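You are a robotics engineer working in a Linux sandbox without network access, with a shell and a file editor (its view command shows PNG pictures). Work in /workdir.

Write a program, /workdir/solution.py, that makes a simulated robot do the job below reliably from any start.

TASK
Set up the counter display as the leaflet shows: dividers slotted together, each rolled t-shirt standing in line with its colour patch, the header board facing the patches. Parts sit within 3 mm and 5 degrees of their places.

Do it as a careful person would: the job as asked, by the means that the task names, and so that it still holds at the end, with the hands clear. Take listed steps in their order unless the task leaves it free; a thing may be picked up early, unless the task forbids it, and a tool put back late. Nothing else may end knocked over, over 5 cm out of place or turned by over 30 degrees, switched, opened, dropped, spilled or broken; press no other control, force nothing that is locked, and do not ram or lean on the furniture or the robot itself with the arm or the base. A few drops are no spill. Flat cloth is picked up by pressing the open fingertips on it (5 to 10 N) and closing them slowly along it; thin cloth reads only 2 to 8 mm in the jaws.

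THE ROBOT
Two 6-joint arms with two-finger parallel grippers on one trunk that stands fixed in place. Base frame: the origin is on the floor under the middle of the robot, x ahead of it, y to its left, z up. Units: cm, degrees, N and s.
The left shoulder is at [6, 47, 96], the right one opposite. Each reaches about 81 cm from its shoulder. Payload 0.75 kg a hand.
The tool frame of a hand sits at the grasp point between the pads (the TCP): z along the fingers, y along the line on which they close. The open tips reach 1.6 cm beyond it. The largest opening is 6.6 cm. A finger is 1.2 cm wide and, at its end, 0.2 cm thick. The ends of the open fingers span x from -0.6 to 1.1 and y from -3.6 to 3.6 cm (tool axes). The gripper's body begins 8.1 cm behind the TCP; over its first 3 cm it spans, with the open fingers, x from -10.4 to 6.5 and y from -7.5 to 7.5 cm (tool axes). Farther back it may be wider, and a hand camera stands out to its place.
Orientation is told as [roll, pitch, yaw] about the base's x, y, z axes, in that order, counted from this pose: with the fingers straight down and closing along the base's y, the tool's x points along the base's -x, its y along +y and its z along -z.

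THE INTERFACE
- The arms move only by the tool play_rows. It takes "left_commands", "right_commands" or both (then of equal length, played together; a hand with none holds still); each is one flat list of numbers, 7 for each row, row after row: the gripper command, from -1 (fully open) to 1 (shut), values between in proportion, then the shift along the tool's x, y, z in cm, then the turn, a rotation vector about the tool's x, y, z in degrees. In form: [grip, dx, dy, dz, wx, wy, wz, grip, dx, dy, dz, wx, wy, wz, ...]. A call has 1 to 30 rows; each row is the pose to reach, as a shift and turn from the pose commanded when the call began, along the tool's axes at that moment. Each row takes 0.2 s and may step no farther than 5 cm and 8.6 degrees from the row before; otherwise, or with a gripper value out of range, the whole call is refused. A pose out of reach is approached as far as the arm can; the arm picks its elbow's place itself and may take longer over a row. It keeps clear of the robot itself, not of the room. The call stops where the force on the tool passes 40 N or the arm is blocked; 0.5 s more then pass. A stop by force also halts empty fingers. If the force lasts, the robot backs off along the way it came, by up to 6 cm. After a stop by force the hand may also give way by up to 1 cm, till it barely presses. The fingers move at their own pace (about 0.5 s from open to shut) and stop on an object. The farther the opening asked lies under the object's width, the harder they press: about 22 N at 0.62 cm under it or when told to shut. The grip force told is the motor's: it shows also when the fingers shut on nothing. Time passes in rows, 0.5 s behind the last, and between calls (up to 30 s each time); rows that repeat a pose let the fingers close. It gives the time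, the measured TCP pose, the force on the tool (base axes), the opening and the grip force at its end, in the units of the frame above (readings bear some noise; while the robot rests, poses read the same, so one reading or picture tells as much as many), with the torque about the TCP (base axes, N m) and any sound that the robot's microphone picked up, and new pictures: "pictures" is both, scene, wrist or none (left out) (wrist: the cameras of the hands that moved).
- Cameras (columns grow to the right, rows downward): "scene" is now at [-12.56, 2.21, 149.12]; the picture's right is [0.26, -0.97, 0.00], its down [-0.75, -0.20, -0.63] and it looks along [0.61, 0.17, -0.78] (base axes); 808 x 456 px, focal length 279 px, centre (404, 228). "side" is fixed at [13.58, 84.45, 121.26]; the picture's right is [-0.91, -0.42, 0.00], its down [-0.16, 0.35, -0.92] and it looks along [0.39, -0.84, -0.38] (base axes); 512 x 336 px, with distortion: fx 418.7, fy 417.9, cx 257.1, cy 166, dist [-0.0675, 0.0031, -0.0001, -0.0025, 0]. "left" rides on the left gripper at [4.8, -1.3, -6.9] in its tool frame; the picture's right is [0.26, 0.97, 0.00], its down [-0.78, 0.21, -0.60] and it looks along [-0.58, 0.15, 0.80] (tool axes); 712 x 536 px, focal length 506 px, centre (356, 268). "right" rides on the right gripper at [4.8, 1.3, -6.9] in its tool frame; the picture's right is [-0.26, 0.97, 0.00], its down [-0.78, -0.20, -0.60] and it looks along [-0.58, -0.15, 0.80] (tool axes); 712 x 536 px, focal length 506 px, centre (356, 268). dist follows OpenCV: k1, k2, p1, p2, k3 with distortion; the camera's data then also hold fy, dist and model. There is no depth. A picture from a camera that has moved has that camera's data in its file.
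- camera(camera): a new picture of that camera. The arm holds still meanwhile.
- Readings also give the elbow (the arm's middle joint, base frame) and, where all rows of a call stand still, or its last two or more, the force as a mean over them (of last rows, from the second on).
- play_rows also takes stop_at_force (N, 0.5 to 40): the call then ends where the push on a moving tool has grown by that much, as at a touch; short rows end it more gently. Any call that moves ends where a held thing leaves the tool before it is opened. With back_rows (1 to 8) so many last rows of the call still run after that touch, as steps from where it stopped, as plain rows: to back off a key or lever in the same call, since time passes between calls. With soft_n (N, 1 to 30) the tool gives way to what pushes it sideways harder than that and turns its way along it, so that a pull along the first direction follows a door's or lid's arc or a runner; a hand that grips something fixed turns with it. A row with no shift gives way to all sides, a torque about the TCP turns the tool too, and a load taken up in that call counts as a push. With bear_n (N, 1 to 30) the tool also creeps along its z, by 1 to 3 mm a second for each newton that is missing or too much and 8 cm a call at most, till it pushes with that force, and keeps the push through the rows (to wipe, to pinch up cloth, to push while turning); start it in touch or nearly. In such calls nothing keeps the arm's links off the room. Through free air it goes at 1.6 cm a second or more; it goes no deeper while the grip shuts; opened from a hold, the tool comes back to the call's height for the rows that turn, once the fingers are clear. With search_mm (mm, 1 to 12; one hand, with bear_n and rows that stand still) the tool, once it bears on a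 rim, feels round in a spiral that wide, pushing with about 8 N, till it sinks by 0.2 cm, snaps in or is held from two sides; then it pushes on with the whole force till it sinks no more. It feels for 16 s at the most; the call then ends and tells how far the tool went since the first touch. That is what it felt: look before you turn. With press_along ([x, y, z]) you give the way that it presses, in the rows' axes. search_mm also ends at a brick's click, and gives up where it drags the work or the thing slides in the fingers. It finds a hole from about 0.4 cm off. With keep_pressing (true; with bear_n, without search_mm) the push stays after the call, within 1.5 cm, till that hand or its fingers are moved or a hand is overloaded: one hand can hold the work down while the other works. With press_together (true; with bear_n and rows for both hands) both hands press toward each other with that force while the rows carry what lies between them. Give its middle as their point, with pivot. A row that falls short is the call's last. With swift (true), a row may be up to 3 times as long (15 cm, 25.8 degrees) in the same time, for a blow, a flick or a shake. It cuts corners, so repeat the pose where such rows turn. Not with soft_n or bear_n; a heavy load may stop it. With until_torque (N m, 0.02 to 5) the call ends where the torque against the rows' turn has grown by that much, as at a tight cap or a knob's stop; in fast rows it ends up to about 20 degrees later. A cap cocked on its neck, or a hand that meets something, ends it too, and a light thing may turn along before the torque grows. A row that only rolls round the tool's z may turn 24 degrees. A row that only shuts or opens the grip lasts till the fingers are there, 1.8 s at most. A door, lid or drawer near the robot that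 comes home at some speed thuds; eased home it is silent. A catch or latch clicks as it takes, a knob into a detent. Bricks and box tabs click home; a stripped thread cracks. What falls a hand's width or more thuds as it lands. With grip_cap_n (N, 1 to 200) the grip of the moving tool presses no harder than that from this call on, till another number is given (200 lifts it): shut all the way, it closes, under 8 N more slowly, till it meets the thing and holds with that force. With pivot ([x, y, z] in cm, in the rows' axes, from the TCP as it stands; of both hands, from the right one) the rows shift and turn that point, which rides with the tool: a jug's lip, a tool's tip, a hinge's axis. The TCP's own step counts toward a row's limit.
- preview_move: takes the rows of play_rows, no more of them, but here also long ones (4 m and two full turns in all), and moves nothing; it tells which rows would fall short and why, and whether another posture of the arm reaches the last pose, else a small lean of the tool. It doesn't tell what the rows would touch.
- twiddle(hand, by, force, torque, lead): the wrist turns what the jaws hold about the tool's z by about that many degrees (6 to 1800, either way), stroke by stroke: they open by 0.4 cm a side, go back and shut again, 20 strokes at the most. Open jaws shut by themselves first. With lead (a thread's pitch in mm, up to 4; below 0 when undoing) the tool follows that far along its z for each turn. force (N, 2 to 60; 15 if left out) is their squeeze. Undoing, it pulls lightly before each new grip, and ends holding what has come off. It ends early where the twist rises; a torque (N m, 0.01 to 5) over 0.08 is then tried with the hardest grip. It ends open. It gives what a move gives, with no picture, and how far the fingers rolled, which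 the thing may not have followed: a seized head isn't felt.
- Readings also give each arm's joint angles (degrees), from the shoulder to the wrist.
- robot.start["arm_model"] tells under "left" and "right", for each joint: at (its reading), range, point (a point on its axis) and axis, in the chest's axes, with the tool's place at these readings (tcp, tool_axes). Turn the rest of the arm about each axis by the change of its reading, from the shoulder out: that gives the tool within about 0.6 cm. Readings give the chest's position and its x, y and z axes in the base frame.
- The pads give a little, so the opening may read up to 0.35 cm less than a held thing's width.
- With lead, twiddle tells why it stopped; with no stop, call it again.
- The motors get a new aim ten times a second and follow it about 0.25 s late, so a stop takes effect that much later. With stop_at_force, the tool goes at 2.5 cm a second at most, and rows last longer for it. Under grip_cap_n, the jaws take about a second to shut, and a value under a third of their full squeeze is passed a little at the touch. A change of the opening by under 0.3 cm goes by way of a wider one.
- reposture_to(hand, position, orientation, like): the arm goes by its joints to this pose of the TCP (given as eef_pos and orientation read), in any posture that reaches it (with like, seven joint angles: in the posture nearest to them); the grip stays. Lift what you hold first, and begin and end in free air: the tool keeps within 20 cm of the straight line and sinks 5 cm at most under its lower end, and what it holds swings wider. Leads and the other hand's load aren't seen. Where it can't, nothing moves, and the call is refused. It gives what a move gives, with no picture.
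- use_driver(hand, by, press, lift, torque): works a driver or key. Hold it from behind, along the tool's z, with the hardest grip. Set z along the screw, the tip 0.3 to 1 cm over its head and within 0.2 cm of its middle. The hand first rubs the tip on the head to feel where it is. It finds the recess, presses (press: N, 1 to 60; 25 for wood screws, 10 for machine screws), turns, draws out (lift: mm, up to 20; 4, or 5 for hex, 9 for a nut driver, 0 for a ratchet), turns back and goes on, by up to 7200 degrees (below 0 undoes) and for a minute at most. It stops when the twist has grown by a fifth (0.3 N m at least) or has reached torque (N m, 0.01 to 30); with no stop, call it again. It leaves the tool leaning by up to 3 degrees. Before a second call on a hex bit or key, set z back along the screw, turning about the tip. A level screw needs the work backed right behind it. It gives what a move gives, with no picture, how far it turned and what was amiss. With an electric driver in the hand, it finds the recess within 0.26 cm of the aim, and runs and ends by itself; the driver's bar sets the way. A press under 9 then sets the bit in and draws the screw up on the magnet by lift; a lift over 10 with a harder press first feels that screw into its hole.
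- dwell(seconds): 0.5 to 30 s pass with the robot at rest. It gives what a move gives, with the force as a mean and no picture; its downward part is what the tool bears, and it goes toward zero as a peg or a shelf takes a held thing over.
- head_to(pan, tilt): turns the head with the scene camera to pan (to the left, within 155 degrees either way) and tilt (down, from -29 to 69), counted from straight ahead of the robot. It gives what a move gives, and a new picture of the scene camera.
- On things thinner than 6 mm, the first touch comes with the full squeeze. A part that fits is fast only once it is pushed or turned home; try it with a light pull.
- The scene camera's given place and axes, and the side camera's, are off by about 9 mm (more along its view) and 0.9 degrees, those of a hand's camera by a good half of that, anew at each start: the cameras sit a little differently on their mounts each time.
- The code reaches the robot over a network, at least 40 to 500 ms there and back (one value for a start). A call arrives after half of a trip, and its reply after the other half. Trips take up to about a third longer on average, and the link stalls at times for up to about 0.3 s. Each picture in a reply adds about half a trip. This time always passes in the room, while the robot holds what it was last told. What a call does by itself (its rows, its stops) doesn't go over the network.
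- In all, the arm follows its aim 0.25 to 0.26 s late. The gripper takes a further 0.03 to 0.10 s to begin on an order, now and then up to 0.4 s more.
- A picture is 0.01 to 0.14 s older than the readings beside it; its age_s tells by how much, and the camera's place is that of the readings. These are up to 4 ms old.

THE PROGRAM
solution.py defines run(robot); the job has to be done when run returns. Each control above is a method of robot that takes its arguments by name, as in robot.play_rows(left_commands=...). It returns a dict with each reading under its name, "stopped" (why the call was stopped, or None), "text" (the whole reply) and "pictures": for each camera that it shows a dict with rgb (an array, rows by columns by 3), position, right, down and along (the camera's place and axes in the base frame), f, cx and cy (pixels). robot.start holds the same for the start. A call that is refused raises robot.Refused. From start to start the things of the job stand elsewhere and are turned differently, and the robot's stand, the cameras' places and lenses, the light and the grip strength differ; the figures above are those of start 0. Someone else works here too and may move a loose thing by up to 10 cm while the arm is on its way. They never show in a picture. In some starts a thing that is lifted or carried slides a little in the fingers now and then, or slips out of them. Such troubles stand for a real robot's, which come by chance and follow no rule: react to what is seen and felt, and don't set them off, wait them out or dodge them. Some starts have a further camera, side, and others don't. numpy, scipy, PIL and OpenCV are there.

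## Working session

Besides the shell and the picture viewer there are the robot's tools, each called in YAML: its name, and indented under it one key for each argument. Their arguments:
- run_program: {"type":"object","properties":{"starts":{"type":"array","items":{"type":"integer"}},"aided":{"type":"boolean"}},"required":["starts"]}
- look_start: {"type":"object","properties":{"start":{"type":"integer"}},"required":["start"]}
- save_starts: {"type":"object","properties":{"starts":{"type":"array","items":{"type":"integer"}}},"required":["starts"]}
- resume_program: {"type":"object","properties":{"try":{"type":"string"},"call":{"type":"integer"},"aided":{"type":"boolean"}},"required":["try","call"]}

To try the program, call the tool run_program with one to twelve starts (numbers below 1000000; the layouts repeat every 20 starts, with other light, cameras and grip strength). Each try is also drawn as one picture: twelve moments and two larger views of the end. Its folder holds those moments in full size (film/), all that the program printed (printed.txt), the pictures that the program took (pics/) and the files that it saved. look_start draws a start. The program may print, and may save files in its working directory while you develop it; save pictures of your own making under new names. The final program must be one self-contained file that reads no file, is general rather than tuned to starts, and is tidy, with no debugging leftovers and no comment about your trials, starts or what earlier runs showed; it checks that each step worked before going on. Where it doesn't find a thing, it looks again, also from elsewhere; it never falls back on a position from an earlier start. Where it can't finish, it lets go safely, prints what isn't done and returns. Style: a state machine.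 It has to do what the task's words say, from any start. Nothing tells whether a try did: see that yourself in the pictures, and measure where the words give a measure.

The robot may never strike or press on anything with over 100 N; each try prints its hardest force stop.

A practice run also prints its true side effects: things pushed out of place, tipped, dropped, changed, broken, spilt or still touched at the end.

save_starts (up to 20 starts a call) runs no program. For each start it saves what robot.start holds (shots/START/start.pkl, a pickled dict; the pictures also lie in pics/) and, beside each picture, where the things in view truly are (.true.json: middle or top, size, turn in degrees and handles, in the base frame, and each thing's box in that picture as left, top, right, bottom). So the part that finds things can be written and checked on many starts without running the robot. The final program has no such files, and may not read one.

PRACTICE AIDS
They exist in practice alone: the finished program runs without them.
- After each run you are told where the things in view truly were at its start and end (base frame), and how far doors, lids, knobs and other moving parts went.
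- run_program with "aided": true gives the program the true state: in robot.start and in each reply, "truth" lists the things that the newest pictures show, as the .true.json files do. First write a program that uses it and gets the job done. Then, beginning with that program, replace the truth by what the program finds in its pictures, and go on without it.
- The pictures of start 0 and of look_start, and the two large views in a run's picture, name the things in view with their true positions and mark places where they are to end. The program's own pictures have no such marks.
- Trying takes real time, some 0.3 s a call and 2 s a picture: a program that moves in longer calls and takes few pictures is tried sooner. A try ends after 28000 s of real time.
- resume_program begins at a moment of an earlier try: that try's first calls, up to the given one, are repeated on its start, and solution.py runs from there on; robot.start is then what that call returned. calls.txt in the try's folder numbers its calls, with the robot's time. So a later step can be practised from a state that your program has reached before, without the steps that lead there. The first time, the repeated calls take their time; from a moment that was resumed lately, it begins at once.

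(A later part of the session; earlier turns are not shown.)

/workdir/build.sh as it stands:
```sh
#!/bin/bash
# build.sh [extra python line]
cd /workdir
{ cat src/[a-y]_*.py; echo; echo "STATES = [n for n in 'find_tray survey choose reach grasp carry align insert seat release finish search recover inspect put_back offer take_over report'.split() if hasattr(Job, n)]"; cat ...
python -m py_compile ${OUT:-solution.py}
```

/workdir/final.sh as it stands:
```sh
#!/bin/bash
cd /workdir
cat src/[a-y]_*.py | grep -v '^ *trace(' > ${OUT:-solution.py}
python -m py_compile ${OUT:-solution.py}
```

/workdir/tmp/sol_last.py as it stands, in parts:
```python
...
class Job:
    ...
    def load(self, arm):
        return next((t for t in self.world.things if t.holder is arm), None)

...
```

View /workdir/runs/022_start50/film.png

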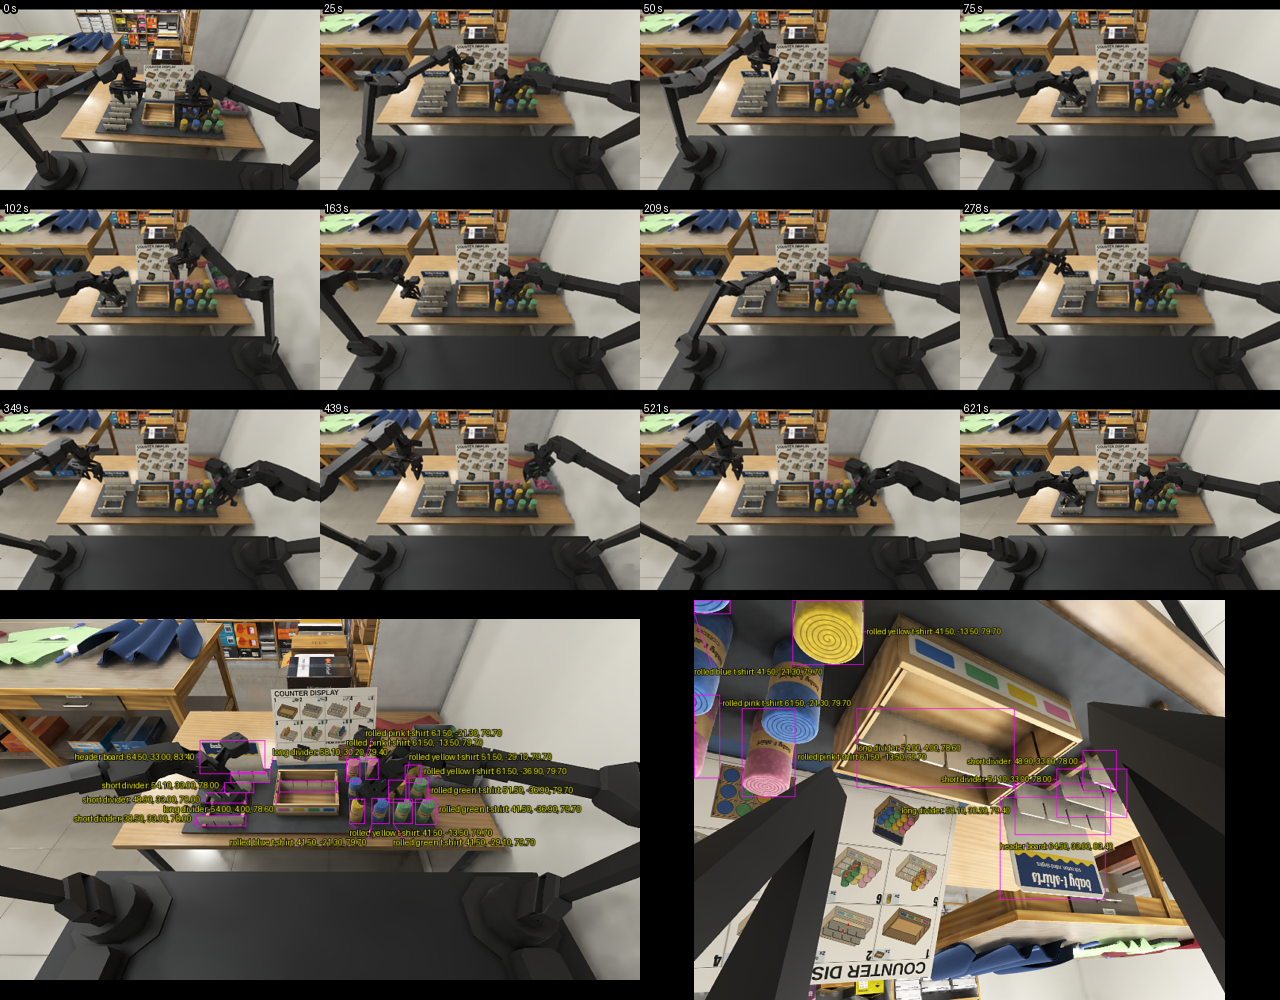

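```bash
cd /workdir && python - <<'EOF'
import pickle
for d,c in (('021_start50',87),('021_start48',61),('021_start53',119)):
    L=pickle.load(open(f'runs/{d}/log.pkl','rb'))[1]
    print(d,c,L[c-1][2]['time_s'])
EOF
sed -n 85,91p runs/021_start50/calls.txt | cut -c1-100; sed -n 60,65p runs/021_start48/calls.txt | cut -c1-100; grep -n "DROP\|search\|SETBACK" runs/021_start50/trace.txt runs/021_start48/trace.txt| head -30
```

```text
021_start50 87 417.8
021_start48 61 320.1
021_start53 119 653.6
85 402.1 s play_rows
86 408.1 s play_rows
87 412.9 s play_rows
88 417.8 s play_rows
89 449.8 s play_rows
90 455.1 s play_rows
91 460.1 s play_rows
60 310.0 s play_rows
61 315.1 s play_rows
62 320.1 s play_rows
63 354.9 s play_rows
64 358.3 s play_rows
65 362.6 s play_rows
runs/021_start50/trace.txt:104: 58 DROP at row 11 [-13.16 -1.95 -5.59]
runs/021_start50/trace.txt:106: 59 SETBACK long divider at (-2.9, 0.0) in the tray dropped on purpose
runs/021_start50/trace.txt:107: 59 recover -> search t=280 w 0.00
runs/021_start50/trace.txt:147: 87 search -> choose t=418 w 6.60
runs/021_start50/trace.txt:148: 87 SETBACK long divider at (-2.9, 0.0) in the tray no part is found that can be brought there
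runs/021_start50/trace.txt:149: 87 choose -> search t=418 w 6.60
runs/021_start50/trace.txt:189:112 search -> choose t=580 w 6.60
runs/021_start50/trace.txt:190:112 SETBACK long divider at (-2.9, 0.0) in the tray no part is found that can be brought there
runs/021_start50/trace.txt:191:112 choose -> search t=580 w 6.60
runs/021_start50/trace.txt:231:137 search -> choose t=741 w 6.60
runs/021_start48/trace.txt:80: 30 DROP at row 10 [-7.51 1.25 -10.76]
runs/021_start48/trace.txt:82: 31 SETBACK long divider at (2.4, 0.0) in the tray dropped on purpose
runs/021_start48/trace.txt:83: 33 recover -> search t=181 w 2.60
runs/021_start48/trace.txt:124: 61 search -> choose t=320 w 6.60
runs/021_start48/trace.txt:136: 77 SETBACK long divider at (2.4, 0.0) in the tray the other hand does not get hold of the part
runs/021_start48/trace.txt:145: 85 SETBACK long divider at (2.4, 0.0) in the tray the other hand does not get hold of the part
runs/021_start48/trace.txt:154: 92 SETBACK long divider at (2.4, 0.0) in the tray the other hand does not get hold of the part
runs/021_start48/trace.txt:163:100 SETBACK long divider at (2.4, 0.0) in the tray the other hand does not get hold of the part
runs/021_start48/trace.txt:172:109 SETBACK long divider at (2.4, 0.0) in the tray the other hand does not get hold of the part
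```

```bash
cd /workdir && cat > tmp/res2.py <<'EOF'
RESUME = [('021_start50', 87), ('021_start48', 61), ('021_start53', 119), ('021_start51', 85)]
_load0 = _load
def _load(path, rec):
    job, state = _load0(path, rec)
    for p in job.places: p.setbacks = min(p.setbacks, 1)
    return job, 'choose'
STOP_AFTER = lambda job, name: name == 'release' or name == 'search' and job.place.setbacks > 2
EOF
./build.sh "$(cat tmp/res2.py)"; grep -n "653.6" runs/021_start53/calls.txt
```

```text
121:121 653.6 s play_rows
```

resume_program:
  try: "021_start50"
  call: 88

```text
start 50: the program ran to its end; ended at 506 s after 21 calls; force stops 0; side effects: none; picture: runs/023_start50/film.png
truly, at the start (base frame, cm): long divider middle [43.7, 33.0, 78.0], turned -90.0 degrees; long divider middle [59.3, 33.0, 78.0], turned -90.0 degrees; short divider middle [38.5, 33.0, 78.0], turned -90.0 degrees; short divider middle [48.9, 33.0, 78.0], turned -90.0 degrees; short divider middle [54.1, 33.0, 78.0], turned -90.0 degrees; header board middle [64.5, 33.0, 83.4], turned -90.0 degrees; rolled pink t-shirt middle [61.5, -29.1, 79.7], turned -115.0 degrees; rolled pink t-shirt middle [61.5, -13.5, 79.7], turned -90.0 degrees; rolled pink t-shirt middle [61.5, -21.3, 79.7], turned -65.0 degrees; rolled yellow t-shirt middle [61.5, -36.9, 79.7], turned -40.0 degrees; rolled yellow t-shirt middle [41.5, -13.5, 79.7], turned -140.0 degrees; rolled yellow t-shirt middle [51.5, -29.1, 79.7], turned -115.0 degrees; rolled green t-shirt middle [41.5, -36.9, 79.7], turned -90.0 degrees; rolled green t-shirt middle [41.5, -29.1, 79.7], turned -65.0 degrees; rolled green t-shirt middle [51.5, -36.9, 79.7], turned -40.0 degrees; rolled blue t-shirt middle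 [41.5, -21.3, 79.7], turned -140.0 degrees
truly, at the end (base frame, cm): long divider middle [54.0, 4.0, 78.6], turned -90.0 degrees; long divider middle [48.6, 3.9, 78.6], turned -90.0 degrees; short divider middle [38.5, 33.0, 78.0], turned -90.0 degrees; short divider middle [48.9, 33.0, 78.0], turned -90.0 degrees; short divider middle [54.1, 33.0, 78.0], turned -90.0 degrees; header board middle [64.5, 33.0, 83.4], turned -90.0 degrees; rolled pink t-shirt middle [61.5, -29.1, 79.7], turned -115.0 degrees; rolled pink t-shirt middle [61.5, -13.5, 79.7], turned -90.0 degrees; rolled pink t-shirt middle [61.5, -21.3, 79.7], turned -65.0 degrees; rolled yellow t-shirt middle [61.5, -36.9, 79.7], turned -40.0 degrees; rolled yellow t-shirt middle [41.5, -13.5, 79.7], turned -140.0 degrees; rolled yellow t-shirt middle [51.5, -29.1, 79.7], turned -115.0 degrees; rolled green t-shirt middle [41.5, -36.9, 79.7], turned -90.0 degrees; rolled green t-shirt middle [41.5, -29.1, 79.7], turned -65.0 degrees; rolled green t-shirt middle [51.5, -36.9, 79.7], turned -40.0 degrees; rolled blue t-shirt middle [41.5, -21.3, 79.7], turned -140.0 degrees
/workdir/runs/021_start50/st/087.pkl
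calls 108 done 2 cpu 67
```

resume_program:
  try: "021_start48"
  call: 62

```text
start 48: the program ran to its end; ended at 448 s after 38 calls; force stops 0; side effects: none; picture: runs/024_start48/film.png
truly, at the start (base frame, cm): long divider middle [43.7, 33.0, 78.0], turned -90.0 degrees; long divider middle [59.3, 33.0, 78.0], turned -90.0 degrees; short divider middle [38.5, 33.0, 78.0], turned -90.0 degrees; short divider middle [48.9, 33.0, 78.0], turned -90.0 degrees; short divider middle [54.1, 33.0, 78.0], turned -90.0 degrees; header board middle [64.5, 33.0, 83.4], turned -90.0 degrees; rolled pink t-shirt middle [61.5, -29.1, 79.7], turned -115.0 degrees; rolled pink t-shirt middle [61.5, -13.5, 79.7], turned -90.0 degrees; rolled pink t-shirt middle [61.5, -21.3, 79.7], turned -65.0 degrees; rolled yellow t-shirt middle [61.5, -36.9, 79.7], turned -40.0 degrees; rolled yellow t-shirt middle [41.5, -13.5, 79.7], turned -140.0 degrees; rolled yellow t-shirt middle [51.5, -29.1, 79.7], turned -115.0 degrees; rolled green t-shirt middle [41.5, -36.9, 79.7], turned -90.0 degrees; rolled green t-shirt middle [41.5, -29.1, 79.7], turned -65.0 degrees; rolled green t-shirt middle [51.5, -36.9, 79.7], turned -40.0 degrees; rolled blue t-shirt middle [41.5, -21.3, 79.7], turned -140.0 degrees
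truly, at the end (base frame, cm): long divider middle [48.7, 3.9, 78.6], turned 90.0 degrees; long divider middle [59.3, 33.0, 78.0], turned -90.0 degrees; short divider middle [38.5, 33.0, 78.0], turned -90.0 degrees; short divider middle [48.9, 33.0, 78.0], turned -90.0 degrees; short divider middle [54.1, 33.0, 78.0], turned -90.0 degrees; header board middle [64.5, 33.0, 83.4], turned -90.0 degrees; rolled pink t-shirt middle [61.5, -29.1, 79.7], turned -115.0 degrees; rolled pink t-shirt middle [61.5, -13.5, 79.7], turned -90.0 degrees; rolled pink t-shirt middle [61.5, -21.3, 79.7], turned -65.0 degrees; rolled yellow t-shirt middle [61.5, -36.9, 79.7], turned -40.0 degrees; rolled yellow t-shirt middle [41.5, -13.5, 79.7], turned -140.0 degrees; rolled yellow t-shirt middle [51.5, -29.1, 79.7], turned -115.0 degrees; rolled green t-shirt middle [41.5, -36.9, 79.7], turned -90.0 degrees; rolled green t-shirt middle [41.5, -29.1, 79.7], turned -65.0 degrees; rolled green t-shirt middle [51.5, -36.9, 79.7], turned -40.0 degrees; rolled blue t-shirt middle [41.5, -21.3, 79.7], turned -140.0 degrees
/workdir/runs/021_start48/st/061.pkl
calls 99 done 0 cpu 19
```

```bash
cd /workdir && cut -c1-240 runs/024_start48/trace.txt | grep -v "end t-"
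```

```text
 61 == plan left lo [44.72 31.16 76.54] -> [44.72 31.16 76.54] cost 2.93 tilt 90 grip [2.12 -8.51 2.80] yaw [-89.93 -89.93] str [42.80 42.80] q 31 101 -5 48; 31 101 -5 48;
 62  look 62 l cam 0.00 tr:0.94/463 lo:0.97/38 [-0.02 0.02 -0.03 0.14 0.10 0.30] 0.3s
 63   settle [0.22 -0.05 0.05 -0.07 -0.17 -0.02] [-0.09 0.15 -0.41 -0.04 0.08 -0.09] [1.00 1.00 1.00 -1.00 -1.00 1.00]
 64   settle [0.06 -0.09 0.10 -0.20 -0.13 -0.02] [0.01 -0.09 -0.09 0.12 -0.04 -0.08] [-1.00 1.00 -1.00 -1.00 1.00 -1.00]
 67 carry -> offer t=344 w 5.55
 68 STAND BY right 58 moved
 69  look 69 l cam 0.01 tr:0.96/333 lo*:0.92/50 [0.00 -0.06 0.06 0.62 -0.04 -0.39] 0.4s
 69 offer long divider at (-2.9, 0.0) in the tray cost 3.19 grip [-0.00 3.79 4.10] tilt 30.00 held [1.18 -8.47 2.82]
 72  look 72 l cam 0.00 tr:0.98/45 lo*:0.94/50 [-0.02 0.01 0.04 0.09 -0.21 0.05] 0.4s
 72 offer -> take_over t=368 w 5.55
 73  look 73 r cam 0.05 tr:1.00/203 lo*:0.95/88 [-0.00 0.23 0.42 4.01 -0.14 0.31] 0.3s
 74   settle [0.16 0.04 0.18 0.12 -0.10 0.14] [-0.14 0.15 -0.55 -0.12 0.36 0.05] [1.00 1.00 -1.00 -1.00 -1.00 1.00]
 75   settle [0.18 -0.00 0.07 0.22 -0.29 -0.16] [-0.09 0.05 -0.09 0.28 -0.26 -0.36] [-1.00 1.00 -1.00 -1.00 1.00 1.00]
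 76   settle [-0.02 0.05 -0.00 0.07 0.07 0.04] [0.03 0.06 -0.07 0.11 0.05 -0.03] [-1.00 1.00 -1.00 1.00 -1.00 -1.00]
 81 STAND BY left 58 moved
 81 take_over -> carry t=397 w 0.22
 83 carry -> align t=405 w 0.22
 84 STAND BY left 43 moved
 85  look 85 l cam 0.01 tr:0.91/882 lo*:0.92/182 [-0.01 0.01 -0.26 -0.08 0.36 0.39] 0.5s
 86  look 86 r cam 0.04 tr:0.50/115 lo*:0.76/42 [0.09 -0.03 0.10 0.24 -0.02 0.21] 0.4s
 87   settle [0.09 0.04 -0.03 0.12 -0.25 -0.19] [0.02 -0.02 0.13 -0.05 -0.44 0.03] [0.74 1.00 -1.00 -0.15 -1.00 -1.00]
 89  look 89 l cam 0.01 tr:0.93/728 t-3:0.57/28 lo*:0.94/173 [-0.11 -0.01 -0.09 0.12 0.13 -0.05] 0.4s
 89 down 4.67 lag -0.03 part [-0.02 0.01 -0.08 -0.26 0.05 -0.10] tray [52.19 3.99 74.90] 0.40 w 0.22
 91  look 91 l cam 0.00 tr:0.90/766 lo*:0.93/161 [-0.02 -0.02 -0.03 0.27 -0.19 -0.12] 0.5s
 91 down 3.17 lag -0.14 part [-0.11 -0.02 -0.18 0.04 -0.19 0.14] tray [52.18 3.98 74.90] 0.40 w 0.22
 93  look 93 l cam 0.00 tr:0.92/762 lo*:0.93/149 [0.05 0.01 0.00 0.00 -0.00 0.02] [-0.01 0.00 0.02 -0.00 0.16 0.06] 0.8s
 93 down 1.50 lag 0.18 part [-0.03 0.10 0.14 0.08 -0.20 0.02] tray [52.23 3.99 74.90] 0.42 w 0.22
 95  look 95 l cam 0.00 tr:0.92/748 lo*:0.81/141 [-0.02 -0.00 -0.03 0.08 0.10 -0.11] 0.4s
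 95 down -0.05 lag 0.15 part [-0.11 0.01 0.13 0.06 -0.12 0.10] tray [52.24 3.99 74.90] 0.44 w 0.22
 95 seat [-0.11 0.01 0.00] 0.10
 95 seat [-0.11 0.01 0.00] 0.10
 95 seat [-0.11 0.01 0.00] 0.10
 95 seat [-0.11 0.01 0.00] 0.10
 99  look 99 l cam 0.00 tr:0.92/854 lo:0.91/184 [-0.34 0.01 -0.06 0.09 3.67 -0.04] 0.4s
 99  look 98 r cam 0.02 tr:0.55/191 sh:0.47/100 lo:0.66/155 [-0.05 0.03 0.06 -0.21 -0.40 -0.25] 0.5s
 99 placed long divider [True True] [0.36 3.16] [-0.50 0.05 0.08 -0.07 3.15 -0.20]
 99 end tr [52.26 3.99 74.90] 0.46
 99 end lo [59.85 33.06 74.88] 0.35
 99 end sh [54.64 33.01 74.90] 0.28
 99 end sh [49.43 32.98 74.91] 0.41
 99 end he [65.01 33.08 74.91] 0.30
 99 end lo [48.94 4.02 75.58] -179.72
 99 end sh [39.02 32.87 75.06] -179.98
```

```bash
cd /workdir && grep -H "degrees off" runs/01[4-9]_*/trace.txt runs/02*/trace.txt | cut -c1-170; grep -h "placed.*divider" runs/01[678]_*/trace.txt | awk '{print $7,$8}' | tr -d '[]' | sort -n | tail -8
```

```text
runs/014_start53/trace.txt:297 SETBACK t-shirt at (5.1, 2.6) in the tray it is 0.24 cm and 0.0 degrees off
runs/014_start56/trace.txt:261 SETBACK t-shirt at (-5.5, 7.9) in the tray it is 0.23 cm and 0.3 degrees off
runs/014_start57/trace.txt:331 SETBACK t-shirt at (-0.2, 2.6) in the tray it is 0.23 cm and 0.4 degrees off
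runs/014_start58/trace.txt:422 SETBACK t-shirt at (-5.5, 7.9) in the tray it is 0.23 cm and 0.2 degrees off
runs/014_start62/trace.txt:335 SETBACK t-shirt at (5.1, -2.6) in the tray it is 0.32 cm and 0.9 degrees off
runs/014_start62/trace.txt:371 SETBACK t-shirt at (5.1, 2.6) in the tray it is 0.23 cm and 0.4 degrees off
runs/017_start66/trace.txt:312 SETBACK t-shirt at (5.1, 7.9) in the tray it is 0.23 cm and 0.8 degrees off
runs/017_start66/trace.txt:352 SETBACK t-shirt at (5.1, -2.6) in the tray it is 0.26 cm and 0.8 degrees off
runs/017_start69/trace.txt:335 SETBACK t-shirt at (5.1, -2.6) in the tray it is 0.23 cm and 0.8 degrees off
runs/017_start69/trace.txt:370 SETBACK t-shirt at (5.1, -2.6) in the tray it is 0.26 cm and 0.9 degrees off
runs/017_start70/trace.txt:347 SETBACK t-shirt at (5.1, -2.6) in the tray it is 0.34 cm and 0.8 degrees off
runs/017_start75/trace.txt:519 SETBACK header board at (7.8, 0.0) in the tray it is 0.26 cm and 0.8 degrees off
runs/018_start79/trace.txt:418 SETBACK t-shirt at (-5.5, -7.9) in the tray it is 0.25 cm and 0.1 degrees off
runs/018_start82/trace.txt:438 SETBACK t-shirt at (-0.2, -7.9) in the tray it is 0.25 cm and 0.1 degrees off
runs/018_start87/trace.txt:462 SETBACK t-shirt at (-0.2, -2.6) in the tray it is 0.21 cm and 0.3 degrees off
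runs/021_start45/trace.txt: 85 SETBACK long divider at (-2.9, 0.0) in the tray it is 6.31 cm and 92.7 degrees off
runs/021_start47/trace.txt: 82 SETBACK long divider at (-2.9, 0.0) in the tray it is 3.70 cm and 93.2 degrees off
runs/021_start49/trace.txt: 62 SETBACK long divider at (-2.9, 0.0) in the tray it is 6.89 cm and 92.3 degrees off
runs/021_start54/trace.txt:160 SETBACK short divider at (-0.2, -5.3) in the tray it is 4.38 cm and 101.3 degrees off
0.13 0.29
0.13 0.30
0.13 1.19
0.13 1.50
0.14 0.33
0.14 1.06
0.14 1.30
0.17 1.40
```

View /workdir/runs/024_start48/ov/099.jpg

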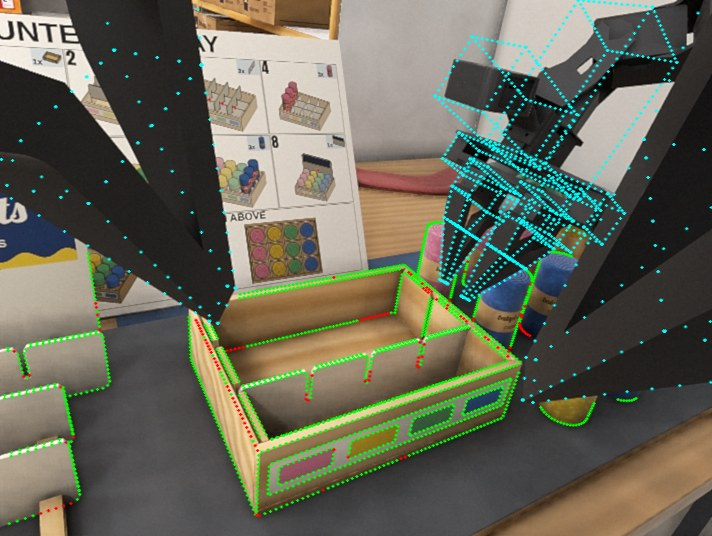

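```bash
cd /workdir && cp -r src bak/v10 && ./final.sh && cp solution.py bak/final_v10.py && grep -c "trace" solution.py; grep -n "open(\|pickle\|truth" solution.py; awk 'length>120' solution.py | wc -l; wc -l solution.py; python -m pyflakes solution.py 2>&1 | head
```

```text
1
0
2063 solution.py
python3.13: No module named pyflakes
```

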